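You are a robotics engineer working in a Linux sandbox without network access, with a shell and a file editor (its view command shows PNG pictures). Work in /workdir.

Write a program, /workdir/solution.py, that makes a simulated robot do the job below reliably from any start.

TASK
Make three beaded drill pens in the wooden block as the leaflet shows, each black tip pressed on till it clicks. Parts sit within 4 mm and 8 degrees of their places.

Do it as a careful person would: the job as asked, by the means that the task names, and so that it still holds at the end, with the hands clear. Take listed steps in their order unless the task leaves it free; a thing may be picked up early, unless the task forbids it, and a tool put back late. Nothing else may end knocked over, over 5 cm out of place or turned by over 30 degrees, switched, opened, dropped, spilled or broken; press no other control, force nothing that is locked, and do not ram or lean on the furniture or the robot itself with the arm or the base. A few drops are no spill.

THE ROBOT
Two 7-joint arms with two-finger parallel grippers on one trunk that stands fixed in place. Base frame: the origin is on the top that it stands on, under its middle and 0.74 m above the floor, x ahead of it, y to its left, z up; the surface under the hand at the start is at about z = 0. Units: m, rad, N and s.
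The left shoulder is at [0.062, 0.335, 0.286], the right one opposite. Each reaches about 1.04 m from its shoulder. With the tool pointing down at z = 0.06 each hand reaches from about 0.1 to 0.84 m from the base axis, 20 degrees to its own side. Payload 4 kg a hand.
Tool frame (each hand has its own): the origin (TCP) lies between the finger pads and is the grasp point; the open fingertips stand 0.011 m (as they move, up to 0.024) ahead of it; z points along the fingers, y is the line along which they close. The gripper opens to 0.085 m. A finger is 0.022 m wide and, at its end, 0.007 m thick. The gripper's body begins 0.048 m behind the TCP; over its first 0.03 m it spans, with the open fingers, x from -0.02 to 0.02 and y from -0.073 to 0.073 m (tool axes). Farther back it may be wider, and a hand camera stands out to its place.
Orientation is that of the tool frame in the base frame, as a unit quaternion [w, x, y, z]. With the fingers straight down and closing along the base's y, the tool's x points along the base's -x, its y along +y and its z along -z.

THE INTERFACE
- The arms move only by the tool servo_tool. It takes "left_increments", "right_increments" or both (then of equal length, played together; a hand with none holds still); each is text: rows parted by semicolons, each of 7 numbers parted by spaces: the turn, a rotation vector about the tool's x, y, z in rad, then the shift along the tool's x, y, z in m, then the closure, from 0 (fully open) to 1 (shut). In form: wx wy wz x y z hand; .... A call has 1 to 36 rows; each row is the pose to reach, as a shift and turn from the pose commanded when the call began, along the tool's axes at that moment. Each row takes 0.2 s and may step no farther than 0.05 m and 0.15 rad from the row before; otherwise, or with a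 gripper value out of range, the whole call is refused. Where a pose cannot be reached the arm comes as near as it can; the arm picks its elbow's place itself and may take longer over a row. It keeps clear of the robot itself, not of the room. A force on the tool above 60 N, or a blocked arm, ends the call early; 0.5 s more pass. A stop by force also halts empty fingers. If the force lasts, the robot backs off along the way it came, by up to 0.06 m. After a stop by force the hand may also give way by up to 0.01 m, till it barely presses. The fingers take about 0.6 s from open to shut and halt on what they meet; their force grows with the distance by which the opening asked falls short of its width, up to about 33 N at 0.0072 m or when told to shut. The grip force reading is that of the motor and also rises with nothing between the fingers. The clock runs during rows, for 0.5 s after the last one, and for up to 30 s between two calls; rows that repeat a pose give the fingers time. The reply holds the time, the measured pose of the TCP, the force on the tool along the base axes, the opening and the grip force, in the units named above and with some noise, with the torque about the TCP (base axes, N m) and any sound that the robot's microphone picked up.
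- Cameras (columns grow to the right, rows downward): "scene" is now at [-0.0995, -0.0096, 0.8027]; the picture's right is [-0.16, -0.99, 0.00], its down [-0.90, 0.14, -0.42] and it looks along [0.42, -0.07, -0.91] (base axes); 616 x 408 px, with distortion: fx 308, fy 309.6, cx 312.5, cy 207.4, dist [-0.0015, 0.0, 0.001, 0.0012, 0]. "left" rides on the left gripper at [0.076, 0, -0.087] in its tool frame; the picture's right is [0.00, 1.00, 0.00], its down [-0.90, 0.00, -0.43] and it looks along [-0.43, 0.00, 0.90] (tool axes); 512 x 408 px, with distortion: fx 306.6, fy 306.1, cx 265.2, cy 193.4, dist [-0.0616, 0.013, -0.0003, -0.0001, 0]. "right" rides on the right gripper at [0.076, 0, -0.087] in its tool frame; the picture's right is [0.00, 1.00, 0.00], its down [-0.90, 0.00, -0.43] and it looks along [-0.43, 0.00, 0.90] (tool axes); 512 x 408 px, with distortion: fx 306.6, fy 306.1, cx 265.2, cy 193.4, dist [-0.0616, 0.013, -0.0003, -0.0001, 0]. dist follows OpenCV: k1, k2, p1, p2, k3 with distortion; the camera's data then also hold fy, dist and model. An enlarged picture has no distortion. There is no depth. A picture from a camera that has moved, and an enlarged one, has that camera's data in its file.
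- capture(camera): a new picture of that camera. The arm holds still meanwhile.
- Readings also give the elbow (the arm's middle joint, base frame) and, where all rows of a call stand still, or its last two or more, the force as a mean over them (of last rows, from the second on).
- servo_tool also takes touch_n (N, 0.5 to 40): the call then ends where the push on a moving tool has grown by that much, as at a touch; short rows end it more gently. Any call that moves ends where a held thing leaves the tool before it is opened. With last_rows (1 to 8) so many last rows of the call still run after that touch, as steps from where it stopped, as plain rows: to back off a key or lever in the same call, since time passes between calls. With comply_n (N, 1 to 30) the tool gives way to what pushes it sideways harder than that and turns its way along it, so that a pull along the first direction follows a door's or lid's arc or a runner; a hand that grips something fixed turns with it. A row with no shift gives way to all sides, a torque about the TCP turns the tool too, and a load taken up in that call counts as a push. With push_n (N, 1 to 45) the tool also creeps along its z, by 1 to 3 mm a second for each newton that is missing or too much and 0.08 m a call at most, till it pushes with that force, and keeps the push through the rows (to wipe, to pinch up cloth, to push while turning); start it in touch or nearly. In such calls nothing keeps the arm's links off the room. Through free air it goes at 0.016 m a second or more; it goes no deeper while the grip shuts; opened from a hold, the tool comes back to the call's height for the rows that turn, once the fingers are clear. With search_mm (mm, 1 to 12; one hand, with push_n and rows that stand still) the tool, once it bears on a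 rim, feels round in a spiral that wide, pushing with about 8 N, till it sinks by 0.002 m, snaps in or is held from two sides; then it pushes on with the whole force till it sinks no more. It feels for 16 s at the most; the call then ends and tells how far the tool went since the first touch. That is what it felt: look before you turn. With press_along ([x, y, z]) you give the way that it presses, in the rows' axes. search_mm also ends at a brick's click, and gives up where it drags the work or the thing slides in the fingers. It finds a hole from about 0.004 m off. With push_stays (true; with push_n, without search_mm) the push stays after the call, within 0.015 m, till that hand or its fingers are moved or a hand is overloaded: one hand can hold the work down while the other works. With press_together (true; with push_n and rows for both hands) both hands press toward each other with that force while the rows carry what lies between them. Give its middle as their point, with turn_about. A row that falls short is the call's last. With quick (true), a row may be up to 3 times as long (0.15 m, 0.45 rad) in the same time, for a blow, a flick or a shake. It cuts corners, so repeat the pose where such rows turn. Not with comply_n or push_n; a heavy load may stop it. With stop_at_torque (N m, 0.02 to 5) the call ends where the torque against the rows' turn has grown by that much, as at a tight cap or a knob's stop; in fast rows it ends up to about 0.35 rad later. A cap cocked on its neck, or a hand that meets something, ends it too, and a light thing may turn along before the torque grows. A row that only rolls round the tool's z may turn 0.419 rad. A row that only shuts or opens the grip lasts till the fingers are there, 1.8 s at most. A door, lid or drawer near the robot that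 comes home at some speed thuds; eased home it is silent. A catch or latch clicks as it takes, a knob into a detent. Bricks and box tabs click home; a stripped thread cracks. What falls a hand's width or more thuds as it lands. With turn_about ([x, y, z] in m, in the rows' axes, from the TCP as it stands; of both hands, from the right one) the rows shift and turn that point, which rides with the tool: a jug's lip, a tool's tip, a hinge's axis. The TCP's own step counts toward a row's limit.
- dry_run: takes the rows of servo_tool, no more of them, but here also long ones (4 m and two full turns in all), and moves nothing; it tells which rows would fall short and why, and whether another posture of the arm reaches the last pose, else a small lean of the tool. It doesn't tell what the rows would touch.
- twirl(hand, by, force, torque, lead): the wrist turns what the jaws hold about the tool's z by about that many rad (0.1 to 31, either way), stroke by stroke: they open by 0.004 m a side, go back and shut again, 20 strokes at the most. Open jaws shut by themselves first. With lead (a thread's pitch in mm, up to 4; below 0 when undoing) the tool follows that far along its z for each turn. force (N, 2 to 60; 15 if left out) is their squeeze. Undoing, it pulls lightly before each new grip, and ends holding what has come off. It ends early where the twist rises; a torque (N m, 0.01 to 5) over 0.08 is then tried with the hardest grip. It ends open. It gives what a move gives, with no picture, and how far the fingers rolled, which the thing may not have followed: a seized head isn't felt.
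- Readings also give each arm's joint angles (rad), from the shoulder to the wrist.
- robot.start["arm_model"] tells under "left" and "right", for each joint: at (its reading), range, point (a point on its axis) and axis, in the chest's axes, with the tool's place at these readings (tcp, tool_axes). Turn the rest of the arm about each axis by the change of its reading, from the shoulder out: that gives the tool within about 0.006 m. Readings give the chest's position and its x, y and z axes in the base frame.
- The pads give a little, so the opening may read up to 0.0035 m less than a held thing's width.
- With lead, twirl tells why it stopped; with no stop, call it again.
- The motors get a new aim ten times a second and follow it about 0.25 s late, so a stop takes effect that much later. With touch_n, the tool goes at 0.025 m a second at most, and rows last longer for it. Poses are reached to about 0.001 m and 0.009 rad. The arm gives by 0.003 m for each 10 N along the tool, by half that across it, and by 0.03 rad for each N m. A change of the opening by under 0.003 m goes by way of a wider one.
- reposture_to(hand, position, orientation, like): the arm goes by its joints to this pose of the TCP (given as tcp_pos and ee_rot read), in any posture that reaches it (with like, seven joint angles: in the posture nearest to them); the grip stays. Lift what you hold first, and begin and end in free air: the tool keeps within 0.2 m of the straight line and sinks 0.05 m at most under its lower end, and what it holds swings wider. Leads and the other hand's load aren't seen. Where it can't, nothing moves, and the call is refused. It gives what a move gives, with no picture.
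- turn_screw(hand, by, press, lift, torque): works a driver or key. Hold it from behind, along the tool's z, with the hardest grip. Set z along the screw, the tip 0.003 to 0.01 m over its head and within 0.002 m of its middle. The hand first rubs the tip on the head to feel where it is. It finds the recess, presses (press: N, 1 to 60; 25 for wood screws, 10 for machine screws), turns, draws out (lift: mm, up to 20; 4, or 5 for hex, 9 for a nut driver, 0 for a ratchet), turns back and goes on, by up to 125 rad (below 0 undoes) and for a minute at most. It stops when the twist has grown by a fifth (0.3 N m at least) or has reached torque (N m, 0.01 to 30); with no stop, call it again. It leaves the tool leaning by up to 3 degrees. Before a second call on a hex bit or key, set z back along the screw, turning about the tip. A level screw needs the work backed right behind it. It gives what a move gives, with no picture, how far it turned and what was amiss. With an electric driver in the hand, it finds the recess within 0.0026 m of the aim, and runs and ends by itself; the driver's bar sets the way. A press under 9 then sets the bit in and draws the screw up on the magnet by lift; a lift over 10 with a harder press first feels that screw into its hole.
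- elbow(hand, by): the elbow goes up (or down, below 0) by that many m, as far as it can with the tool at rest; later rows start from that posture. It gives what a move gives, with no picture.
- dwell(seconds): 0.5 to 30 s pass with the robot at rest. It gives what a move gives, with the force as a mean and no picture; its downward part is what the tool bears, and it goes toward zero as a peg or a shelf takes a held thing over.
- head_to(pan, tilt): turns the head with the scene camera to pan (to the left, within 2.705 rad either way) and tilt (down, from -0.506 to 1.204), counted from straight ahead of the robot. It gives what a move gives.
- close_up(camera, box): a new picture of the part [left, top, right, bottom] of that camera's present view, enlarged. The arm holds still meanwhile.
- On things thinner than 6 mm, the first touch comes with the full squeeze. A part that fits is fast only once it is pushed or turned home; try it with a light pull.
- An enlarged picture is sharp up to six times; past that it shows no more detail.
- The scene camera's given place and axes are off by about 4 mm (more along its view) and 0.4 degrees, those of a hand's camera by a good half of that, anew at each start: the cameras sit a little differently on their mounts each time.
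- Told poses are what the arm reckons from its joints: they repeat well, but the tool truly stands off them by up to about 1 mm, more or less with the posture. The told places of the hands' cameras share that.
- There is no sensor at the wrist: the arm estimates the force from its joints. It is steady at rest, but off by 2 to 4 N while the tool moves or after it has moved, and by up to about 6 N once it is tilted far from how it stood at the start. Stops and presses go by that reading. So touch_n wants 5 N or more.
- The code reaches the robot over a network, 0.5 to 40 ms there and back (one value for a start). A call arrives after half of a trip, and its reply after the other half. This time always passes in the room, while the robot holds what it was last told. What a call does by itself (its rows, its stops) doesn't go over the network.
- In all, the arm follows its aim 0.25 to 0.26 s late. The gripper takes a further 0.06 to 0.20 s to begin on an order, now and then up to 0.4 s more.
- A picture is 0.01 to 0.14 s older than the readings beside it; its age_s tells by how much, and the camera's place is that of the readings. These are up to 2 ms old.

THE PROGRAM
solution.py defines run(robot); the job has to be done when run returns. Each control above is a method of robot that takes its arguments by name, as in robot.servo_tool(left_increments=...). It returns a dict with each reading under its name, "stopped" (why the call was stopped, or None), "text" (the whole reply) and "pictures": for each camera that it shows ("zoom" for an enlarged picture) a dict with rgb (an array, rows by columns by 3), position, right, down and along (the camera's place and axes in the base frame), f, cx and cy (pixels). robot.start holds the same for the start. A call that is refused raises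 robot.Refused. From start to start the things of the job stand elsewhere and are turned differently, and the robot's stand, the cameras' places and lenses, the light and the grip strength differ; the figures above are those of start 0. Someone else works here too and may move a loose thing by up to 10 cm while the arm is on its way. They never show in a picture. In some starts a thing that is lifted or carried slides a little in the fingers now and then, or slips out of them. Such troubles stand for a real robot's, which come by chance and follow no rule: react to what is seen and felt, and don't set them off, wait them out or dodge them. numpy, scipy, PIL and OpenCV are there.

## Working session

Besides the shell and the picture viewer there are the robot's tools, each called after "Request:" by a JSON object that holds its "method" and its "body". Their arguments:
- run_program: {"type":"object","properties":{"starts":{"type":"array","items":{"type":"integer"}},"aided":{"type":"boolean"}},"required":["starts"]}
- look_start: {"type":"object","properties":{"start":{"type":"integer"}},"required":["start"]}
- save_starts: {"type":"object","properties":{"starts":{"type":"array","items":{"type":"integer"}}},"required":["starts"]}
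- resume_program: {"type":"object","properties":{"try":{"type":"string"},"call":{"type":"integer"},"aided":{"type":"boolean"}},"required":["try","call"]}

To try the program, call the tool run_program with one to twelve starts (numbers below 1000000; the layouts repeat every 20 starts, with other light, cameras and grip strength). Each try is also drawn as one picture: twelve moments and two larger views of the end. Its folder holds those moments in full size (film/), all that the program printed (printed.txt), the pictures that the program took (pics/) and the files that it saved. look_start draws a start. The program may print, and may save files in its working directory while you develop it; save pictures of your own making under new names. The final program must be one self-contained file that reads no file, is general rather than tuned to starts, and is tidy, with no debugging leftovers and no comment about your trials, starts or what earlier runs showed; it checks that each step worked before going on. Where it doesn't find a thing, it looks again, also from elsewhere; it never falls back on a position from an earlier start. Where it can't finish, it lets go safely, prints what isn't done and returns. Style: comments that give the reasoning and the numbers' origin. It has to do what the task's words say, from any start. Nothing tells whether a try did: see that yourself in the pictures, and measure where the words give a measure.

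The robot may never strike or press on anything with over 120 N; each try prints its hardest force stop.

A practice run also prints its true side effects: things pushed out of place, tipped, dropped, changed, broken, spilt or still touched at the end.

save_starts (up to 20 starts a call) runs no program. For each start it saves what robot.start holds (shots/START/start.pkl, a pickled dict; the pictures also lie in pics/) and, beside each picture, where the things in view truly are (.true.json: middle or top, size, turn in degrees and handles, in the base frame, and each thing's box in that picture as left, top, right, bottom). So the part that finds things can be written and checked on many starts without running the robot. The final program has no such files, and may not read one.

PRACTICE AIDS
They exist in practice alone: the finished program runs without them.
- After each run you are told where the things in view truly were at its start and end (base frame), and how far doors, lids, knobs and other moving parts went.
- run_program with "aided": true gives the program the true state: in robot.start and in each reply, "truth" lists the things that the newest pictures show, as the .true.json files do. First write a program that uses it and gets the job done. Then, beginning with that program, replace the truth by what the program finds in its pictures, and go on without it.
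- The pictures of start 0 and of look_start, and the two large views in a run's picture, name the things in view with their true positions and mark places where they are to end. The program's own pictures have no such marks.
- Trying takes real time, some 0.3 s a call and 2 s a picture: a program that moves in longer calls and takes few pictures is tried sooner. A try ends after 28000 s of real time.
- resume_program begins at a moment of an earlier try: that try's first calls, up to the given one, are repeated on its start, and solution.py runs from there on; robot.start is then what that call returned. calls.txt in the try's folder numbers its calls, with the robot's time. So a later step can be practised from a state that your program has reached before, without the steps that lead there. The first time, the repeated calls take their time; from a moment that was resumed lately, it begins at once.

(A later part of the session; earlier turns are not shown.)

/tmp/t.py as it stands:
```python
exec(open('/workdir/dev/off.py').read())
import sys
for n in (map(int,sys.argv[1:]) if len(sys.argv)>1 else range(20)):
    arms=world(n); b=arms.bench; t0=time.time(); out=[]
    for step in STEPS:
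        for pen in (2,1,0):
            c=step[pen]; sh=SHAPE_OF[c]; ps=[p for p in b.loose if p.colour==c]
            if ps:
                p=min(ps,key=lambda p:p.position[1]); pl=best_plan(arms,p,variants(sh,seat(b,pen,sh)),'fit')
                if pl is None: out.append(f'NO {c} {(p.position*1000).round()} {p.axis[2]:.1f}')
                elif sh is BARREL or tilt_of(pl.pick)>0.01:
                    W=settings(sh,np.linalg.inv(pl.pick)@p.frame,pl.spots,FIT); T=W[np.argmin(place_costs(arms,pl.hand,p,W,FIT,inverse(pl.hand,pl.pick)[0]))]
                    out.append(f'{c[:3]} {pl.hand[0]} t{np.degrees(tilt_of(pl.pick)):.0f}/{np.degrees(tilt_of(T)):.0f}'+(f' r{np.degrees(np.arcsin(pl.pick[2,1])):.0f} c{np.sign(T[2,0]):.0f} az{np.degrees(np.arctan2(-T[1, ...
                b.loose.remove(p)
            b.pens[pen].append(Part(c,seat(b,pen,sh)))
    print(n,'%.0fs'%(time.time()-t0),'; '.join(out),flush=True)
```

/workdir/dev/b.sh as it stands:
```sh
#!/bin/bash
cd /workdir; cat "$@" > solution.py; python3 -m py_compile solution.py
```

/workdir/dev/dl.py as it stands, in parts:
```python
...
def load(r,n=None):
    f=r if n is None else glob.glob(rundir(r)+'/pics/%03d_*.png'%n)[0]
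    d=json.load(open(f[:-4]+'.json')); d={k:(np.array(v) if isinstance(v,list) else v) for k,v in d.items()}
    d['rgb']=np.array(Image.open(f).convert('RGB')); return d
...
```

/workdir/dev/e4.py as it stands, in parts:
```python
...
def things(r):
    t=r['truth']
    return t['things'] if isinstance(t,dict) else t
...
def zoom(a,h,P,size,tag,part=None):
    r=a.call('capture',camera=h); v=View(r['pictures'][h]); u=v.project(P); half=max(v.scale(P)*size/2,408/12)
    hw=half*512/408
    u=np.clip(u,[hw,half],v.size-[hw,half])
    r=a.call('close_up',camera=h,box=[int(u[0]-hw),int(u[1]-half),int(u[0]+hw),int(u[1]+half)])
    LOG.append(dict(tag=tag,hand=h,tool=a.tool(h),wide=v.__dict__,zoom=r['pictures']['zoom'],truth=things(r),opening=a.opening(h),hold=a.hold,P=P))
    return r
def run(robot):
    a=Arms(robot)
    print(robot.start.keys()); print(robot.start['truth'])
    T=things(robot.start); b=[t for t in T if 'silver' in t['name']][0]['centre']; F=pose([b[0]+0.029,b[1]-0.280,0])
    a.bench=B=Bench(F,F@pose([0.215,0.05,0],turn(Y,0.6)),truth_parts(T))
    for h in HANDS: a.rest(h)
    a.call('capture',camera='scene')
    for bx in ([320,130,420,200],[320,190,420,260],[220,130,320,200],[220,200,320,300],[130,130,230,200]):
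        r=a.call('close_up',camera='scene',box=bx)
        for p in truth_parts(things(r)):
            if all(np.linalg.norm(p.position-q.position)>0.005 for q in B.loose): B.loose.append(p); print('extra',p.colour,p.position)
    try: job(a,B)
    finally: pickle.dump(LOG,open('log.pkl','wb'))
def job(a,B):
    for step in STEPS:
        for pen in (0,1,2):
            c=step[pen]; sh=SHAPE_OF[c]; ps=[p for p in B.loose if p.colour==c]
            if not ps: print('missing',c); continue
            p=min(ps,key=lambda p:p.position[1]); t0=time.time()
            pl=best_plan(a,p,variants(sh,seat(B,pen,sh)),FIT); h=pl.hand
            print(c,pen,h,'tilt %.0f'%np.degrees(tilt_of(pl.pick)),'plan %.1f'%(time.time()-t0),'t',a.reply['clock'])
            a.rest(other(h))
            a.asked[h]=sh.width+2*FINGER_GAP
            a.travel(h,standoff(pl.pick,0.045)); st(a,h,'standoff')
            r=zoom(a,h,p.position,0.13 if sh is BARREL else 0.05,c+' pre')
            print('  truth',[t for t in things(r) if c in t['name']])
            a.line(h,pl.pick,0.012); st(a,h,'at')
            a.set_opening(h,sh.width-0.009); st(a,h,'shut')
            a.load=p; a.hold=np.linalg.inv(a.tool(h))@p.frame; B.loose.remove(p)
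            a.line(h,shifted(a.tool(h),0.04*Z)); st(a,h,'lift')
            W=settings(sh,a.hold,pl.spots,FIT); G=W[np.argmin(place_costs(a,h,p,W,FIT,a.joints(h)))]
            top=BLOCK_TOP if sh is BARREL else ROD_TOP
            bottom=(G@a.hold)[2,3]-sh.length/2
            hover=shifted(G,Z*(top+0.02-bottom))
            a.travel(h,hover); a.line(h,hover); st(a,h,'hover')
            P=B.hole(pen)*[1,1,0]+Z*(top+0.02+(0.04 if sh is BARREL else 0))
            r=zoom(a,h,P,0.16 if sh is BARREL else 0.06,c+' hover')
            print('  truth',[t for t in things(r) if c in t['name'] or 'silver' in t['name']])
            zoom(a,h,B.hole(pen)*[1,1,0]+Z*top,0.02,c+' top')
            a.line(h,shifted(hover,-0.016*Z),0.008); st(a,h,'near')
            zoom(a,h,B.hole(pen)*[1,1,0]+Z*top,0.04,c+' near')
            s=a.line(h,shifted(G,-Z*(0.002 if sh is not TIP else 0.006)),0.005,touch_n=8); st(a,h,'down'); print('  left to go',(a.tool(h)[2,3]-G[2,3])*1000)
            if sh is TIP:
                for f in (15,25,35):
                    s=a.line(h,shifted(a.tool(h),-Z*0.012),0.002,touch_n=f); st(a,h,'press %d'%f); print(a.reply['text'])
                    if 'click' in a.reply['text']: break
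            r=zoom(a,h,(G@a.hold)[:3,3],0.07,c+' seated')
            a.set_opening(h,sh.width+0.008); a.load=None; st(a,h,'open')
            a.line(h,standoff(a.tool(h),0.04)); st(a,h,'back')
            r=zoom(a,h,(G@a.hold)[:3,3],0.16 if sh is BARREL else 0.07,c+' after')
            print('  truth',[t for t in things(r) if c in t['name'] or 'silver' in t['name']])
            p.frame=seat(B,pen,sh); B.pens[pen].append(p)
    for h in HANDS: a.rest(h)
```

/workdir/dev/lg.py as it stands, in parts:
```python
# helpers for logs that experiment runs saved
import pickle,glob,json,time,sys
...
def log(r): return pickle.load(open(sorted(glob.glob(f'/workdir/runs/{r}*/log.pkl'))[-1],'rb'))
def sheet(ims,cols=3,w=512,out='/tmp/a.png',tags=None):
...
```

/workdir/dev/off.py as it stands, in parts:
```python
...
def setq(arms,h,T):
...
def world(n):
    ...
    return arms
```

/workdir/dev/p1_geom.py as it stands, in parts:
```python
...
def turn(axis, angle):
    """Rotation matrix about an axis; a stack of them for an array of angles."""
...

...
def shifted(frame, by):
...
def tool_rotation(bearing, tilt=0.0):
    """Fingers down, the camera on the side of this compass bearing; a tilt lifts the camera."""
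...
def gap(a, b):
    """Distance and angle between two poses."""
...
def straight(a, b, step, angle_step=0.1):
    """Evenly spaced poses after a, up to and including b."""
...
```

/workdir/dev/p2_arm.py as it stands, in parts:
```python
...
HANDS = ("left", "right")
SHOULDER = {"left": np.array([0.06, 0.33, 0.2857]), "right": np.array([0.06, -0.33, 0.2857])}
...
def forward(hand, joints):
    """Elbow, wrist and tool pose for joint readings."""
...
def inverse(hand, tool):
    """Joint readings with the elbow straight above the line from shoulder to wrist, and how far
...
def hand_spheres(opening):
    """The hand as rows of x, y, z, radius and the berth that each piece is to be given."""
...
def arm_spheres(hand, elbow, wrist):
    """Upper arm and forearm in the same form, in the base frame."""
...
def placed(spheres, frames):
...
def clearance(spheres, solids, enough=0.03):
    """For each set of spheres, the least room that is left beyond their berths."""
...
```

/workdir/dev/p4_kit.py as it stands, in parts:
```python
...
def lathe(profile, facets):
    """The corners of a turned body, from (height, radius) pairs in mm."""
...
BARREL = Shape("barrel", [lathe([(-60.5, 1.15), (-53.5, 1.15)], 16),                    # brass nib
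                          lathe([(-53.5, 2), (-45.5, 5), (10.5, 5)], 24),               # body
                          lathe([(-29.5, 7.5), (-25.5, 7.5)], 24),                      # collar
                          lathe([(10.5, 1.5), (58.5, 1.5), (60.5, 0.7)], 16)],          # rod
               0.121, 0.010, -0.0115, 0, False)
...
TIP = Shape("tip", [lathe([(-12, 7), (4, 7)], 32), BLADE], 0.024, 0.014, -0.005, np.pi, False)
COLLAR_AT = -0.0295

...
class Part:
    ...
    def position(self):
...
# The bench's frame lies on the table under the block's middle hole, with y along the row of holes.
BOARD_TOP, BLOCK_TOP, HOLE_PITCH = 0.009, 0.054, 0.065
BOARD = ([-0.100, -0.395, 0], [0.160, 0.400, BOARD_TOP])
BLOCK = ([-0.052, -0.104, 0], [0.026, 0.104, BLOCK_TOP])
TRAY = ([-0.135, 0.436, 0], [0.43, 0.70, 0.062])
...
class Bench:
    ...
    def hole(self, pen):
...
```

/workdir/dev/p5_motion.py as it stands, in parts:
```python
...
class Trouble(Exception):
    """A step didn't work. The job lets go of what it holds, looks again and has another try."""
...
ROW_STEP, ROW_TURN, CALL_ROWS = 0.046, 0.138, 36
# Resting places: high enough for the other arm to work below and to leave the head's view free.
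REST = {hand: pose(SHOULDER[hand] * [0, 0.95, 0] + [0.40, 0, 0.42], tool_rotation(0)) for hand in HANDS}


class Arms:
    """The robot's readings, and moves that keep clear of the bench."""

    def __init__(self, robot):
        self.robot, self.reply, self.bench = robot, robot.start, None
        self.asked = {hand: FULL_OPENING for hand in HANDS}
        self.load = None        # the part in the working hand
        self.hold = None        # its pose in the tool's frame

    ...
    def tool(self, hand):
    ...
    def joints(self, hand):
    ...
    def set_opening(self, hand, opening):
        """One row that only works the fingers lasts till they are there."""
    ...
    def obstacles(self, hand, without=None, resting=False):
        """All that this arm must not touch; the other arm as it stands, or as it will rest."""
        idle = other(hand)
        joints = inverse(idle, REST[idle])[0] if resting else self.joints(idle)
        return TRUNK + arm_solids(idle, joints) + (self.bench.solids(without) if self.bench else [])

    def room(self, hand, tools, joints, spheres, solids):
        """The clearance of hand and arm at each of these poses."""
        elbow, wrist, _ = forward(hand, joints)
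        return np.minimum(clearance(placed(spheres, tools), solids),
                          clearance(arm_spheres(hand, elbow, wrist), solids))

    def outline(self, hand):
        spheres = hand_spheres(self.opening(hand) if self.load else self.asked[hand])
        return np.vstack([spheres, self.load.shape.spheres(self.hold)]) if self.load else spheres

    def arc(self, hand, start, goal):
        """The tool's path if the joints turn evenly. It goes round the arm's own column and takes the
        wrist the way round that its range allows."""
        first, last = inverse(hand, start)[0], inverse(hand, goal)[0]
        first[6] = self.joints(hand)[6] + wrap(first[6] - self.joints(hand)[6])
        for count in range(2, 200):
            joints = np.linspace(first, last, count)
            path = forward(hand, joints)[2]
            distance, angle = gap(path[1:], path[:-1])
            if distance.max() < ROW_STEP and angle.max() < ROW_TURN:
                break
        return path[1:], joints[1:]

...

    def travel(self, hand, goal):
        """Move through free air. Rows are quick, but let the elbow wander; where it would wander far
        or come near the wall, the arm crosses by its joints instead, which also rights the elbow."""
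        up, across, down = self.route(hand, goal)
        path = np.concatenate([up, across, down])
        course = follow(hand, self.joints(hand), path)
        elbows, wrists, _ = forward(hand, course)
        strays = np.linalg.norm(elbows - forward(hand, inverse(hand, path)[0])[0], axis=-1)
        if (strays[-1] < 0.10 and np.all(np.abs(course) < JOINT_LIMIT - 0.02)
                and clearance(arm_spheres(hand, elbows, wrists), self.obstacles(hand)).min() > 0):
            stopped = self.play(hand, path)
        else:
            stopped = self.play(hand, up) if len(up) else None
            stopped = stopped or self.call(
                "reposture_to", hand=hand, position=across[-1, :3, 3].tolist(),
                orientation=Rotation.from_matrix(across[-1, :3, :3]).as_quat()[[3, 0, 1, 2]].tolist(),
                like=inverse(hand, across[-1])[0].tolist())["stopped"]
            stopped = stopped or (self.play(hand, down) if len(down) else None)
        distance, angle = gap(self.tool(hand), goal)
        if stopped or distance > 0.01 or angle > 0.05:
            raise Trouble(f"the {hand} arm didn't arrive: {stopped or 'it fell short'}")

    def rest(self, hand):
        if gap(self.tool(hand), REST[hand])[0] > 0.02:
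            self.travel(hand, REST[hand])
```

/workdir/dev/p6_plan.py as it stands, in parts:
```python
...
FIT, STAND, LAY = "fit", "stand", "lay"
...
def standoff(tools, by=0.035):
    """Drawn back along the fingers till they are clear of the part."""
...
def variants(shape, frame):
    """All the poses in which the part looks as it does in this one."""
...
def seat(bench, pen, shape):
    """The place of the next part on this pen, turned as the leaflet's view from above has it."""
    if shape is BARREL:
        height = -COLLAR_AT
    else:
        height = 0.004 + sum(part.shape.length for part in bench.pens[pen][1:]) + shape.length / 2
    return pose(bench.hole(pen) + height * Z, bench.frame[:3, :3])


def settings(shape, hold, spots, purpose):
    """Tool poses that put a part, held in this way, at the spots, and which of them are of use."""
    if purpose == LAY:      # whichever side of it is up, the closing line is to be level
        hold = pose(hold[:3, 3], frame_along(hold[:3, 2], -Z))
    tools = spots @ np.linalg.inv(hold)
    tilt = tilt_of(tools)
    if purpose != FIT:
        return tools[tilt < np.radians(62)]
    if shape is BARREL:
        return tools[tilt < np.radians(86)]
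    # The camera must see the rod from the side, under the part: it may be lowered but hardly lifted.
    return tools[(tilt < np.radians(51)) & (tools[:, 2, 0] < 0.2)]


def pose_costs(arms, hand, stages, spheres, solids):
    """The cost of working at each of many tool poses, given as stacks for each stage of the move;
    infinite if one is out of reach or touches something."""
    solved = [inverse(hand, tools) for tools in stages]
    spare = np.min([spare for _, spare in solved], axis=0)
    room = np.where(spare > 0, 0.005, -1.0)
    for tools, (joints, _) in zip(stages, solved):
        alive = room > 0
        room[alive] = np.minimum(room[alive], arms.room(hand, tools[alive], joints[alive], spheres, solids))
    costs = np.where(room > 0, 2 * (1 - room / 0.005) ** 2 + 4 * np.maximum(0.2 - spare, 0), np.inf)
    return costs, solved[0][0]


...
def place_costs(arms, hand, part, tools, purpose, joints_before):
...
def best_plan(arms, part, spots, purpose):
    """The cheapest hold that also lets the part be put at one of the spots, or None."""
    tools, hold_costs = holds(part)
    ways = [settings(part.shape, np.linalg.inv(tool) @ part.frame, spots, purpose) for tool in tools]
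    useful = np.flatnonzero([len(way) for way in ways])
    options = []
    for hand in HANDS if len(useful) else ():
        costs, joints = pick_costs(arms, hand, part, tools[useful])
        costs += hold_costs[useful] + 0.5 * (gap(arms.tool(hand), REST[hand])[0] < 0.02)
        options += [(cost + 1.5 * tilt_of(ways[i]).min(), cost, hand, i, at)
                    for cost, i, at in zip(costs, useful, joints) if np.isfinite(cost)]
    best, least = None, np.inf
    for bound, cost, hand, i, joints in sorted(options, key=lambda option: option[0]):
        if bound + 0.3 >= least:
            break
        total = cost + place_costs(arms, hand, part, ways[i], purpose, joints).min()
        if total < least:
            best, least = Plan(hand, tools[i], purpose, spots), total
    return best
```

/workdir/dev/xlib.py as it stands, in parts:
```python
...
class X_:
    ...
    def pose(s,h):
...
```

View /tmp/a.png

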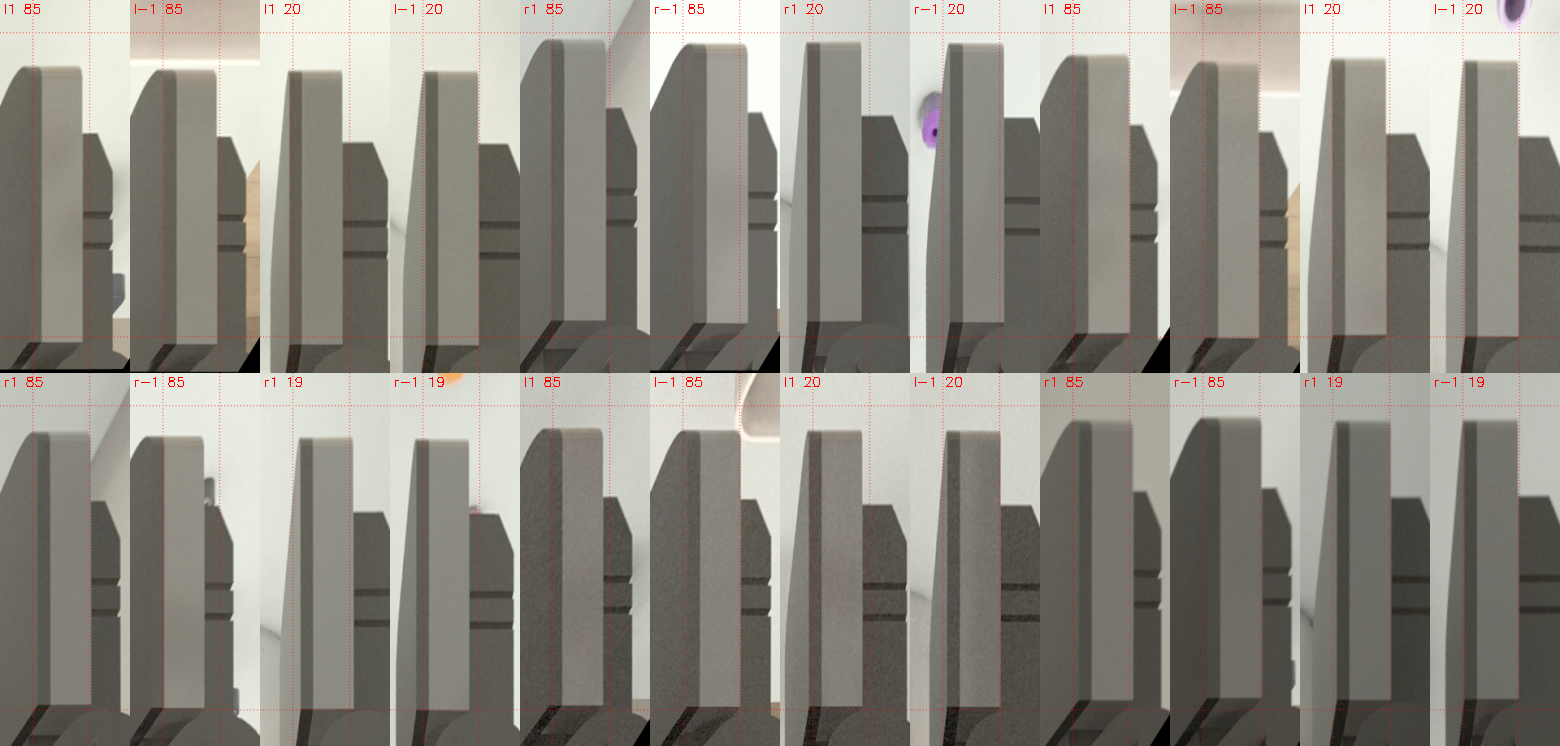

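```bash
cd /workdir
python3 - <<'E'
s=open('/workdir/dev/p4_kit.py').read()
s=s.replace("lathe([(-29.5, 7.5), (-25.5, 7.5)], 24)","lathe([(-28.5, 7.5), (-25.5, 7.5)], 24)").replace("COLLAR_AT = -0.0295","COLLAR_AT = -0.0285")
s=s.replace("0.009, 0.054, 0.065","0.009, 0.049, 0.065").replace("([-0.052, -0.104, 0], [0.026, 0.104, BLOCK_TOP])","([-0.052, -0.105, 0], [0.028, 0.105, BLOCK_TOP])")
open('/workdir/dev/p4_kit.py','w').write(s)
s=open('/workdir/dev/p5_motion.py').read()
s=s.replace("""REST = {hand: pose(SHOULDER[hand] * [0, 0.95, 0] + [0.40, 0, 0.42], tool_rotation(0)) for hand in HANDS}""",
"""# The right arm has the wall beside it, so it can't swing out as the left one does.
REST = {"left": pose([0.38, 0.47, 0.36], tool_rotation(0)), "right": pose([0.38, -0.31, 0.42], tool_rotation(0))}""")
a=s.index("    def arc(self"); b=s.index("    def travel(self")
s=s[:a]+s[b:]
s=s.replace('''        up, across, down = self.route(hand, goal)
''','''        way = route(hand, self.tool(hand), goal, self.outline(hand), self.obstacles(hand))
        if way is None:
            raise Trouble(f"the {hand} arm finds no free way")
        up, across, down = way
''')
a=s.index("    def room(self"); b=s.index("    def outline(self")
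s=s[:a]+s[b:]
s=s.replace("class Arms:",'''def room_at(hand, tools, joints, spheres, solids):
    """The clearance of hand and arm at each of these poses."""
    elbow, wrist, _ = forward(hand, joints)
    return np.minimum(clearance(placed(spheres, tools), solids), clearance(arm_spheres(hand, elbow, wrist), solids))


def arc(hand, start, goal):
    """The tool's path if the joints turn evenly. It goes round the arm's own column and takes the wrist
    the way round that its range allows."""
    ends = inverse(hand, np.array([start, goal]))[0]
    path = forward(hand, np.linspace(*ends, 200))[2]
    distance, angle = gap(path[1:], path[:-1])
    effort = np.concatenate([[0], np.cumsum(np.maximum(distance / ROW_STEP, angle / ROW_TURN))])
    shares = np.interp(np.linspace(0, effort[-1], int(effort[-1]) + 2)[1:], effort, np.linspace(0, 1, 200))
    return forward(hand, ends[0] + shares[:, None] * (ends[1] - ends[0]))[2]


def route(hand, start, goal, spheres, solids):
    """Rows that go up, across and down, at the lowest height that leaves room; None if none does."""
    best, most = None, -0.012
    for height in (0, 0.07, 0.10, 0.14, 0.18, 0.22, 0.27, 0.33, 0.40):
        first, last = (shifted(end, Z * max(height - end[2, 3], 0)) for end in (start, goal))
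        if inverse(hand, last)[1] < -0.05:
            continue
        across = arc(hand, first, last)
        # The arm follows late and so cuts corners: the middle of a long way needs more room.
        fine = np.concatenate([straight(a, b, 0.016) for a, b in zip([first, *across], across)])
        away = np.minimum(gap(fine, start)[0], gap(fine, goal)[0])
        room = np.min(room_at(hand, fine, inverse(hand, fine)[0], spheres, solids) - np.minimum(0.2 * away, 0.018))
        if room > most + 0.002:
            up, down = (straight(a, b, 0.035) if gap(a, b)[0] > 0 else np.empty((0, 4, 4))
                        for a, b in ((start, first), (last, goal)))
            best, most = (up, across, down), room
        if room > 0:
            break
    return best


class Arms:''')
open('/workdir/dev/p5_motion.py','w').write(s)
s=open('/workdir/dev/p6_plan.py').read()
s=s.replace("arms.room(hand,","room_at(hand,").replace("def pose_costs(arms, hand,","def pose_costs(hand,").replace("pose_costs(arms, hand,","pose_costs(hand,")
s=s.replace("return tools[tilt < np.radians(86)]","return tools[tilt < np.radians(66)]")
s=s.replace("height = 0.004 + sum(","height = 0.003 + sum(")
open('/workdir/dev/p6_plan.py','w').write(s)
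s=open('/workdir/dev/e4.py').read()
s=s.replace("G=W[np.argmin(place_costs(a,h,p,W,FIT,a.joints(h)))]","W=W[np.argsort(place_costs(a,h,p,W,FIT,a.joints(h)))]; G=next(G for G in W if route(h,a.tool(h),shifted(G,0.08*Z),a.outline(h),a.obstacles(h)))")
s=s.replace("F@pose([0.215,0.05,0]","F@pose([0.222,0.05,0]").replace("print(robot.start.keys()); print(robot.start['truth'])","")
s=s.replace("print('  truth',[t for t in things(r) if c in t['name']])","pt(r,c)").replace("print('  truth',[t for t in things(r) if c in t['name'] or 'silver' in t['name']])","pt(r,c)")
s=s.replace("LOG=[]","LOG=[]\ndef pt(r,c): print('   truth',[(t['centre'],t['yaw'],t['tilt'],t['foot_top_z']) for t in things(r) if c in t['name']])")
s=s.replace("            zoom(a,h,B.hole(pen)*[1,1,0]+Z*top,0.02,c+' top')\n","")
s=s.replace("a.travel(h,standoff(pl.pick,0.045)); st","a.travel(h,standoff(pl.pick,0.045)); a.set_opening(h,a.asked[h]); st")
open('/workdir/dev/e4.py','w').write(s)
E
dev/b.sh dev/p[0-6]*.py dev/e4.py; timeout 200 python3 /tmp/t.py 0
```

```text
0 13s sil r t30/60 r0 c-1 az-28; sil r t25/65 r0 c-1 az152; sil r t27/65 r-10 c-1 az157; pur l t15/15
```

Request:
{"method": "run_program", "body": {"starts": [0], "aided": true}}

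```text
start 0: the program crashed; ended at 35 s after 29 calls; force stops 0; side effects: none; picture: runs/009_start0/film.png
truly, at the start (base frame, m): silver pen barrel middle [0.286, 0.275, 0.034], turned 90.0 degrees; lilac pen grip middle [0.086, 0.166, 0.017], turned -54.0 degrees; red bead middle [0.453, -0.026, 0.017], turned -158.0 degrees; orange bead middle [0.401, -0.334, 0.016], turned 102.0 degrees; yellow bead middle [0.188, 0.011, 0.008], turned -10.0 degrees; silver pen barrel middle [0.286, 0.215, 0.034], turned 90.0 degrees; lilac pen grip middle [0.404, 0.202, 0.026], turned 116.0 degrees; green bead middle [0.374, -0.118, 0.017], turned -35.0 degrees; teal bead middle [0.234, -0.224, 0.016], turned 14.0 degrees; blue bead middle [0.452, -0.1, 0.017], turned -24.0 degrees; silver pen barrel middle [0.286, 0.155, 0.034], turned 90.0 degrees; lilac pen grip middle [0.421, 0.355, 0.026], turned 168.0 degrees; purple bead middle [0.143, -0.265, 0.008], turned -125.0 degrees; pink bead middle [0.402, 0.042, 0.016], turned -179.0 degrees; white bead middle [0.424, 0.076, 0.017], turned 164.0 degrees; black placer tip middle [0.379, -0.253, 0.021], turned -96.0 degrees
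truly, at the end (base frame, m): silver pen barrel middle [0.286, 0.274, 0.034], turned 90.0 degrees; lilac pen grip middle [0.086, 0.166, 0.017], turned -54.0 degrees; red bead middle [0.453, -0.026, 0.017], turned -158.0 degrees; orange bead middle [0.401, -0.334, 0.016], turned 102.0 degrees; yellow bead middle [0.188, 0.011, 0.008], turned -10.0 degrees; silver pen barrel middle [0.286, 0.214, 0.034], turned 90.0 degrees; lilac pen grip middle [0.404, 0.202, 0.026], turned 116.0 degrees; green bead middle [0.374, -0.118, 0.017], turned -35.0 degrees; teal bead middle [0.234, -0.224, 0.016], turned 14.0 degrees; blue bead middle [0.452, -0.1, 0.017], turned -24.0 degrees; silver pen barrel middle [0.315, 0.06, 0.078], turned 39.0 degrees; lilac pen grip middle [0.421, 0.355, 0.026], turned 168.0 degrees; purple bead middle [0.143, -0.265, 0.008], turned -125.0 degrees; pink bead middle [0.402, 0.042, 0.016], turned -179.0 degrees; white bead middle [0.424, 0.076, 0.017], turned 164.0 degrees; black placer tip middle [0.379, -0.253, 0.021], turned -96.0 degrees
silver 0 right tilt 50 plan 1.0 t 10.4
   standoff t 19.7 p [251.5 155.   78.7] F [ 2.2 -3.4 -2.1] T [0.65, -0.26, 0.18] w 0.0204 0.1 None []
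   truth [([0.286, 0.275, 0.034], 90.0, 90, [0.025, 0.042]), ([0.286, 0.215, 0.034], 90.0, 90, [0.025, 0.042]), ([0.286, 0.155, 0.034], 90.0, 90, [0.025, 0.042])]
   at t 21.1 p [285.7 154.5  50.7] F [ 2.5 -2.7 -2.2] T [0.36, -0.21, 0.13] w 0.0204 0.0 None []
   shut t 22.3 p [285.7 154.6  50.8] F [ 3.1 -2.3 -0.5] T [0.32, 0.03, 0.11] w 0.01 32.7 None []
   lift t 23.2 p [286.5 154.7  91.4] F [ 2.6 -2.8 -2. ] T [0.43, -0.26, 0.1] w 0.01 32.7 None []
   hover t 29.0 p [326.4  48.2 129.8] F [2.1 0.7 0.6] T [-0.24, 0.23, 0.18] w 0.01 33.0 None []
   truth [([0.286, 0.274, 0.034], 90.0, 90, [0.025, 0.043]), ([0.286, 0.214, 0.034], 90.0, 90, [0.025, 0.043]), ([0.314, 0.06, 0.129], 39.0, 0, [0.069, 0.19])]
   near t 30.2 p [327.3  48.3 113.6] F [ 0.6 -1.5  2.5] T [-0.04, -0.09, 0.03] w 0.01 32.5 None []
   down t 32.5 p [327.3  48.6  77.9] F [ 1.7 -1.   7.6] T [-0.07, -0.03, -0.04] w 0.01 33.1 None []
  left to go 0.1000000000000445
   open t 33.9 p [327.2  48.5  77.8] F [1.  0.5 1.8] T [-0.2, 0.04, 0.09] w 0.0177 0.0 None []
   back t 35.0 p [345.9  31.3 106.2] F [ 1.4 -0.7  0.7] T [-0.13, 0.17, -0.13] w 0.0177 0.0 None []
   truth [([0.286, 0.274, 0.034], 90.0, 90, [0.025, 0.043]), ([0.286, 0.214, 0.034], 90.0, 90, [0.025, 0.043]), ([0.315, 0.06, 0.078], 39.0, 0, [0.017, 0.138])]
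silver 1 right tilt 25 plan 0.6 t 35.0
Traceback (most recent call last):
  File "solution.py", line 746, in run
    try: job(a,B)
         ~~~^^^^^
  File "solution.py", line 758, in job
    a.travel(h,standoff(pl.pick,0.045)); a.set_opening(h,a.asked[h]); st(a,h,'standoff')
    ~~~~~~~~^^^^^^^^^^^^^^^^^^^^^^^^^^^
  File "solution.py", line 548, in travel
    raise Trouble(f"the {hand} arm finds no free way")
<run_path>.Trouble: the right arm finds no free way
```

```bash
cd /workdir && cat > /tmp/d.py <<'E'
exec(open('/workdir/dev/off.py').read())
L=pickle.load(open('/workdir/runs/009_start0/log.pkl','rb'))
a=world(0); B=a.bench; B.leaflet=B.frame@pose([0.222,0.05,0],turn(Y,0.6))
p=min([p for p in B.loose if p.colour=='silver'],key=lambda p:p.position[1]); B.loose.remove(p); p.frame=seat(B,0,BARREL); B.pens[0].append(p)
S=L[-1]['tool']; setq(a,'right',S)
p=min([p for p in B.loose if p.colour=='silver'],key=lambda p:p.position[1])
pl=best_plan(a,p,variants(BARREL,seat(B,1,BARREL)),FIT); G=standoff(pl.pick,0.045)
print(inverse('right',S),inverse('right',G))
sol=a.obstacles('right'); sp=hand_spheres(0.02)
for height in (0, 0.07, 0.10, 0.14, 0.18, 0.22, 0.27, 0.33, 0.40):
    first, last = (shifted(end, Z * max(height - end[2, 3], 0)) for end in (S,G))
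    ac=arc('right',first,last); J=inverse('right',ac)[0]
    r=[room_at('right',ac,J,sp,[s]).min() for s in sol]; i=np.argmin(r)
    print(height,len(ac),inverse('right',last)[1],r[i],i,sol[i].frame[:3,3])
E
python3 /tmp/d.py
```

```text
(array([ 0.483,  0.763, -0.   ,  1.706, -0.754,  1.082,  2.408]), np.float64(0.2460333492233331)) (array([ 1.426,  0.821, -0.   ,  1.438,  0.564,  0.899, -1.786]), np.float64(0.5486860759936096))
0 22 0.5486860759936096 -0.02962463701257888 65 [0.315 0.06  0.113]
0.07 22 0.5486860759936096 -0.02962463701257888 65 [0.315 0.06  0.113]
0.1 22 0.5629291516390587 -0.026286207233360146 65 [0.315 0.06  0.113]
0.14 22 0.641426525377841 -0.009080220443606839 65 [0.315 0.06  0.113]
0.18 21 0.7260280736563883 -0.007585060164665635 65 [0.315 0.06  0.113]
0.22 21 0.755714724760749 0.009434641827290521 65 [0.315 0.06  0.113]
0.27 21 0.6351397568998562 0.01025782548366308 6 [0.077 0.337 0.495]
0.33 21 0.47786984943039923 0.010230388784193023 6 [0.077 0.337 0.495]
0.4 20 0.2688526603289514 0.010454278348801194 6 [0.077 0.337 0.495]
```

```bash
cd /workdir && python3 - <<'E'
s=open('/workdir/dev/p5_motion.py').read()
s=s.replace('''def room_at(hand, tools, joints, spheres, solids):
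    """The clearance of hand and arm at each of these poses."""
    elbow, wrist, _ = forward(hand, joints)
    return np.minimum(clearance(placed(spheres, tools), solids), clearance(arm_spheres(hand, elbow, wrist), solids))
''','''def room_at(hand, tools, joints, spheres, solids, margin=0):
    """The clearance of hand and arm at each of these poses; the margin is for the hand."""
    elbow, wrist, _ = forward(hand, joints)
    return np.minimum(clearance(placed(spheres, tools), solids) - margin,
                      clearance(arm_spheres(hand, elbow, wrist), solids))
''')
s=s.replace("np.min(room_at(hand, fine, inverse(hand, fine)[0], spheres, solids) - np.minimum(0.2 * away, 0.018))","room_at(hand, fine, inverse(hand, fine)[0], spheres, solids, np.minimum(0.2 * away, 0.018)).min()")
s=s.replace("pose([0.38, 0.47, 0.36]","pose([0.33, 0.55, 0.36]")
s=s.replace("""        joints = inverse(idle, REST[idle])[0] if resting else self.joints(idle)
""","""        joints = inverse(idle, REST[idle])[0] if resting and not self.rests(idle) else self.joints(idle)
""")
s=s.replace("""    def rest(self, hand):
        if gap(self.tool(hand), REST[hand])[0] > 0.02:
""","""    def rests(self, hand):
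        return gap(self.tool(hand), REST[hand])[0] < 0.02

    def rest(self, hand):
        if not self.rests(hand):
""")
open('/workdir/dev/p5_motion.py','w').write(s)
s=open('/workdir/dev/p6_plan.py').read()
s=s.replace("0.5 * (gap(arms.tool(hand), REST[hand])[0] < 0.02)","0.5 * arms.rests(hand)")
open('/workdir/dev/p6_plan.py','w').write(s)
s=open('/workdir/dev/e4.py').read()
s=s.replace("""        for pen in (0,1,2):
            c=step""","""        for pen in (0,1,2):
          try:
            c=step""").replace("""B.pens[pen].append(p)
""","""B.pens[pen].append(p)
          except Trouble as e: print('TROUBLE',e,a.joints('left'),a.joints('right')); return
""")
open('/workdir/dev/e4.py','w').write(s)
E
dev/b.sh dev/p[0-6]*.py dev/e4.py
```

```text
(no output)
```

Request:
{"method": "run_program", "body": {"starts": [0], "aided": true}}

```text
start 0: the program ran to its end; ended at 170 s after 177 calls; force stops 0; side effects: none; picture: runs/010_start0/film.png
truly, at the start (base frame, m): silver pen barrel middle [0.286, 0.275, 0.034], turned 90.0 degrees; lilac pen grip middle [0.086, 0.166, 0.017], turned -54.0 degrees; red bead middle [0.453, -0.026, 0.017], turned -158.0 degrees; orange bead middle [0.401, -0.334, 0.016], turned 102.0 degrees; yellow bead middle [0.188, 0.011, 0.008], turned -10.0 degrees; silver pen barrel middle [0.286, 0.215, 0.034], turned 90.0 degrees; lilac pen grip middle [0.404, 0.202, 0.026], turned 116.0 degrees; green bead middle [0.374, -0.118, 0.017], turned -35.0 degrees; teal bead middle [0.234, -0.224, 0.016], turned 14.0 degrees; blue bead middle [0.452, -0.1, 0.017], turned -24.0 degrees; silver pen barrel middle [0.286, 0.155, 0.034], turned 90.0 degrees; lilac pen grip middle [0.421, 0.355, 0.026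], turned 168.0 degrees; purple bead middle [0.143, -0.265, 0.008], turned -125.0 degrees; pink bead middle [0.402, 0.042, 0.016], turned -179.0 degrees; white bead middle [0.424, 0.076, 0.017], turned 164.0 degrees; black placer tip middle [0.379, -0.253, 0.021], turned -96.0 degrees
truly, at the end (base frame, m): silver pen barrel middle [0.315, -0.074, 0.078], turned 58.0 degrees; lilac pen grip middle [0.315, 0.06, 0.104], turned -45.0 degrees; red bead middle [0.357, 0.076, 0.017], turned -171.0 degrees; orange bead middle [0.401, -0.337, 0.016], turned 102.0 degrees; yellow bead middle [0.188, 0.011, 0.008], turned -10.0 degrees; silver pen barrel middle [0.314, -0.009, 0.078], turned -99.0 degrees; lilac pen grip middle [0.314, -0.009, 0.069], turned -173.0 degrees; green bead middle [0.438, 0.11, 0.017], turned -55.0 degrees; teal bead middle [0.234, -0.228, 0.016], turned 14.0 degrees; blue bead middle [0.451, -0.103, 0.017], turned -24.0 degrees; silver pen barrel middle [0.314, 0.056, 0.078], turned 36.0 degrees; lilac pen grip middle [0.315, -0.07, 0.104], turned 107.0 degrees; purple bead middle [0.143, -0.265, 0.008], turned -125.0 degrees; pink bead middle [0.401, 0.039, 0.016], turned -179.0 degrees; white bead middle [0.423, 0.073, 0.017], turned 164.0 degrees; black placer tip middle [0.379, -0.256, 0.021], turned -95.0 degrees
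26.6  38.3] F [-0.6  1.5  0.6] T [-0.16, -0.09, 0.08] w 0.016 23.9 None []
   lift t 148.6 p [453.3 -26.   78.1] F [ 0.7  0.8 -1.4] T [-0.06, 0.04, 0.0] w 0.016 24.1 None []
   hover t 150.9 p [314.9  59.1 186.4] F [ 0.7  0.3 -1.5] T [0.02, 0.11, 0.09] w 0.016 24.4 None []
   truth [([0.316, 0.058, 0.165], 178.0, 1, [0.157, 0.172])]
   near t 151.9 p [316.1  59.4 170.6] F [-0.2 -0.1  0. ] T [0.22, -0.03, 0.05] w 0.016 24.1 None []
   down t 153.1 p [316.1  58.6 167. ] F [ 0.9  0.8 -0.1] T [-0.02, 0.21, 0.01] w 0.016 23.8 stopped in row 3 (left hand): the force on the tool changed by as much as was asked; the commanded pose now lies on the row's line, as far along as the tool got []
  left to go 52.20000000000001
   open t 154.2 p [316.4  59.8 166.8] F [-0.4 -0.1 -0.2] T [0.06, -0.04, -0.02] w 0.0252 0.1 None []
   back t 155.3 p [315.6  59.2 207.8] F [-0.4  0.  -2.5] T [0.18, -0.08, -0.13] w 0.0252 0.1 None []
   truth [([0.357, 0.076, 0.017], -171.0, 90, [0.006, 0.028])]
green 1 left tilt 0 plan 0.7 t 155.3
   standoff t 158.5 p [ 374.9 -117.    81.8] F [0.3 0.2 0.3] T [0.06, -0.01, 0.02] w 0.0272 0.0 None []
   truth [([0.374, -0.121, 0.017], -35.0, 0, [0.009, 0.024])]
   at t 159.9 p [ 373.8 -117.9   38.2] F [-0.4  0.5 -1.2] T [-0.11, -0.03, -0.03] w 0.0272 0.0 None []
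   shut t 161.1 p [ 373.8 -117.9   38.1] F [-0.1  0.7 -0.7] T [-0.02, -0.04, -0.03] w 0.0163 22.4 None []
   lift t 162.2 p [ 374.  -118.5   78.3] F [ 0.3  0.4 -1.7] T [0.07, 0.0, -0.18] w 0.0163 22.8 None []
   hover t 164.7 p [314.5  -5.5 186. ] F [ 0.3  1.  -0.2] T [-0.09, -0.09, 0.01] w 0.0163 22.5 None []
   truth [([0.317, -0.007, 0.165], -28.0, 1, [0.157, 0.172])]
   near t 165.7 p [315.4  -5.  171.1] F [ 1.7 -0.1  0.4] T [0.02, 0.37, -0.07] w 0.0163 22.1 None []
   down t 166.9 p [315.7  -5.7 166.8] F [ 0.3  1.7 -1.1] T [-0.22, 0.01, -0.15] w 0.0163 22.7 stopped in row 3 (left hand): the force on the tool changed by as much as was asked; the commanded pose now lies on the row's line, as far along as the tool got []
  left to go 52.199999999999996
   open t 168.5 p [315.7  -4.9 166.9] F [ 0.2  0.1 -0.2] T [0.01, -0.07, -0.03] w 0.0252 0.1 None []
   back t 169.6 p [314.8  -5.8 206.9] F [-0.1  0.4 -2.3] T [0.0, -0.05, -0.07] w 0.0252 0.0 None []
   truth [([0.438, 0.11, 0.017], -55.0, 90, [0.006, 0.028])]
purple 2 left tilt 15 plan 0.3 t 169.6
TROUBLE the left arm finds no free way [ 0.913  0.372 -0.01   1.738  0.009  1.035 -0.152] [ 0.422  0.007  0.365  1.492 -0.003  1.641 -0.051]
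```

```bash
cd /workdir && cut -c1-210 runs/010_start0/printed.txt | sed -n '13,80p' | grep -v -E "^   (shut|lift|back|open)" | sed 's/the force on the tool changed.*//; s/ None \[\]//'
```

```text
   truth [([0.286, 0.275, 0.034], 90.0, 90, [0.025, 0.042]), ([0.286, 0.215, 0.034], 90.0, 90, [0.025, 0.042]), ([0.315, 0.06, 0.078], 36.0, 0, [0.017, 0.138])]
silver 1 right tilt 25 plan 0.7 t 35.6
   standoff t 44.2 p [269.1 214.7  92.2] F [ 0.7 -0.4 -0.7] T [0.15, -0.04, -0.03] w 0.0201 0.1
   truth [([0.286, 0.275, 0.034], 90.0, 90, [0.025, 0.042]), ([0.286, 0.215, 0.034], 90.0, 90, [0.025, 0.042]), ([0.315, 0.06, 0.078], 36.0, 0, [0.017, 0.138])]
   at t 45.6 p [290.  214.7  51.4] F [ 1.6 -0.6  0.6] T [0.21, 0.26, 0.09] w 0.0201 0.7
   hover t 55.5 p [299.6   2.9 125.9] F [ 3.4 -0.8 -3.7] T [0.3, -0.5, -0.21] w 0.01 32.8
   truth [([0.285, 0.27, 0.034], 90.0, 90, [0.025, 0.043]), ([0.319, -0.008, 0.13], -113.0, 1, [0.069, 0.19]), ([0.314, 0.056, 0.078], 36.0, 0, [0.017, 0.138])]
   near t 56.7 p [299.6   3.3 109.8] F [ 3.2 -2.1 -5.2] T [0.29, -0.75, -0.08] w 0.01 32.5
   down t 58.0 p [299.9   3.1 105.7] F [ 2.1 -2.2 -1.9] T [0.58, -0.41, 0.04] w 0.01 33.3 stopped in row 3 (right hand): 
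  left to go 31.899999999999984
   truth [([0.285, 0.27, 0.034], 90.0, 90, [0.025, 0.043]), ([0.314, -0.009, 0.078], -99.0, 0, [0.017, 0.138]), ([0.314, 0.056, 0.078], 36.0, 0, [0.017, 0.138])]
silver 2 right tilt 27 plan 0.4 t 60.5
   standoff t 67.3 p [270.7 264.3  90.7] F [ 2.7 -0.5 -0.3] T [0.16, 0.27, 0.01] w 0.0196 0.0
   truth [([0.285, 0.27, 0.034], 90.0, 90, [0.025, 0.043]), ([0.314, -0.009, 0.078], -99.0, 0, [0.017, 0.138]), ([0.314, 0.056, 0.078], 36.0, 0, [0.017, 0.138])]
   at t 68.8 p [289.6 271.5  50.5] F [ 0.8 -0.6  0.8] T [0.23, -0.05, -0.01] w 0.0196 0.0
   hover t 78.2 p [328.  -83.4 126.8] F [ 2.2 -0.5  0.3] T [0.01, 0.06, -0.06] w 0.01 32.6
   truth [([0.315, -0.073, 0.131], 58.0, 0, [0.071, 0.192]), ([0.314, -0.009, 0.078], -99.0, 0, [0.017, 0.138]), ([0.314, 0.056, 0.078], 36.0, 0, [0.017, 0.138])]
   near t 79.4 p [326.4 -82.2 109.3] F [ 3.7 -2.4  2.2] T [0.05, 0.07, -0.04] w 0.01 32.8
   down t 81.6 p [327.5 -83.6  73. ] F [ 4.5 -2.2  7.7] T [-0.22, 0.09, 0.26] w 0.01 32.6
  left to go -0.6000000000000311
   truth [([0.314, -0.073, 0.078], 58.0, 0, [0.017, 0.138]), ([0.314, -0.009, 0.078], -99.0, 0, [0.017, 0.138]), ([0.314, 0.056, 0.078], 36.0, 0, [0.017, 0.138])]
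lilac 0 right tilt 0 plan 0.6 t 84.7
   standoff t 90.7 p [ 85.2 165.2  90.4] F [1.5 1.8 0.9] T [-0.24, 0.31, 0.04] w 0.0275 0.1
   truth [([0.086, 0.166, 0.017], -54.0, 0, [0.0, 0.034]), ([0.403, 0.199, 0.026], 116.0, 0, [0.009, 0.043]), ([0.419, 0.352, 0.026], 168.0, 0, [0.009, 0.043])]
   at t 92.1 p [ 86.5 166.5  44.1] F [ 0.8 -1.3  0.8] T [0.21, 0.05, 0.12] w 0.0275 0.2
   hover t 96.9 p [315.3  61.3 201.5] F [1.2 0.5 0.2] T [-0.1, 0.13, 0.01] w 0.018 24.8
   truth [([0.315, 0.061, 0.175], -45.0, 0, [0.158, 0.192]), ([0.403, 0.199, 0.026], 116.0, 0, [0.009, 0.043]), ([0.419, 0.352, 0.026], 168.0, 0, [0.009, 0.043])]
   near t 97.9 p [315.6  60.3 186.1] F [ 1.1 -0.9 -0.2] T [0.14, 0.06, -0.02] w 0.018 24.0
   down t 101.3 p [315.6  60.7 130.5] F [0.  0.  1.7] T [0.01, -0.09, -0.06] w 0.018 24.3 stopped in row 14 (right hand): 
  left to go 34.5
   truth [([0.315, 0.06, 0.104], -45.0, 0, [0.087, 0.121]), ([0.403, 0.199, 0.026], 116.0, 0, [0.009, 0.043]), ([0.419, 0.352, 0.026], 168.0, 0, [0.009, 0.043])]
lilac 1 right tilt 0 plan 1.5 t 103.4
   standoff t 107.6 p [403.6 202.   98.3] F [-0.9 -1.   0.1] T [0.25, -0.06, -0.12] w 0.0281 0.0
   truth [([0.315, 0.06, 0.104], -45.0, 0, [0.087, 0.121]), ([0.403, 0.199, 0.026], 116.0, 0, [0.009, 0.043]), ([0.419, 0.352, 0.026], 168.0, 0, [0.009, 0.043])]
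   at t 109.0 p [403.8 201.9  52.3] F [ 1.5 -1.3  0.4] T [0.29, 0.21, 0.04] w 0.0281 0.1
   hover t 113.9 p [315.3  -4.5 202.1] F [ 2.9  1.6 -2.7] T [-0.14, 0.46, -0.08] w 0.0189 30.6
   truth [([0.315, 0.06, 0.104], -45.0, 0, [0.087, 0.121]), ([0.316, -0.005, 0.176], 166.0, 7, [0.157, 0.194]), ([0.419, 0.352, 0.026], 168.0, 0, [0.009, 0.043])]
   near t 114.9 p [315.1  -5.  186.2] F [ 1.3 -0.6 -0.7] T [0.12, 0.28, 0.05] w 0.0189 30.6
   down t 118.4 p [315.1  -4.8 129.4] F [-0.5 -0.1  0.3] T [0.07, -0.18, 0.07] w 0.018 29.3 stopped in row 14 (right hand): 
  left to go 32.899999999999984
   truth [([0.315, 0.06, 0.104], -45.0, 0, [0.087, 0.121]), ([0.314, -0.009, 0.069], -173.0, 0, [0.052, 0.086]), ([0.419, 0.352, 0.026], 168.0, 0, [0.009, 0.043])]
lilac 2 left tilt 0 plan 0.5 t 120.5
   standoff t 127.4 p [420.8 355.1  98.1] F [ 0.2  0.5 -0.7] T [0.07, 0.03, 0.0] w 0.0275 0.1
   truth [([0.315, 0.06, 0.104], -45.0, 0, [0.087, 0.121]), ([0.314, -0.009, 0.069], -173.0, 0, [0.052, 0.086]), ([0.419, 0.352, 0.026], 168.0, 0, [0.009, 0.043])]
   at t 128.8 p [420.9 355.3  52.9] F [-0.8 -1.   1.5] T [0.24, -0.12, -0.03] w 0.0275 0.0
   hover t 134.5 p [315.2 -69.5 202.2] F [ 0.1  1.4 -0.8] T [-0.15, 0.02, -0.09] w 0.0189 26.2
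   truth [([0.315, 0.06, 0.104], -45.0, 0, [0.087, 0.121]), ([0.314, -0.009, 0.069], -173.0, 0, [0.052, 0.086]), ([0.315, -0.069, 0.176], 105.0, 8, [0.157, 0.194])]
   near t 135.7 p [315.1 -69.3 185.1] F [-0.8  0.4  0.9] T [0.08, -0.26, 0.0] w 0.0189 26.6
   down t 139.2 p [315.7 -70.4 129.9] F [-0.1  0.5  0.8] T [-0.11, -0.09, 0.02] w 0.018 24.5 stopped in row 14 (left hand): 
```

```bash
cd /workdir && python3 - <<'E'
exec(open('/workdir/dev/lg.py').read())
L=log('010'); L=[e for e in L if 'pre' not in e['tag']]
L=L[4:12]+L[12:20]+L[24:28]
sheet([e['zoom']['rgb'] for e in L],4,390,tags=[e['tag'] for e in L])
E
```

```text
(no output)
```

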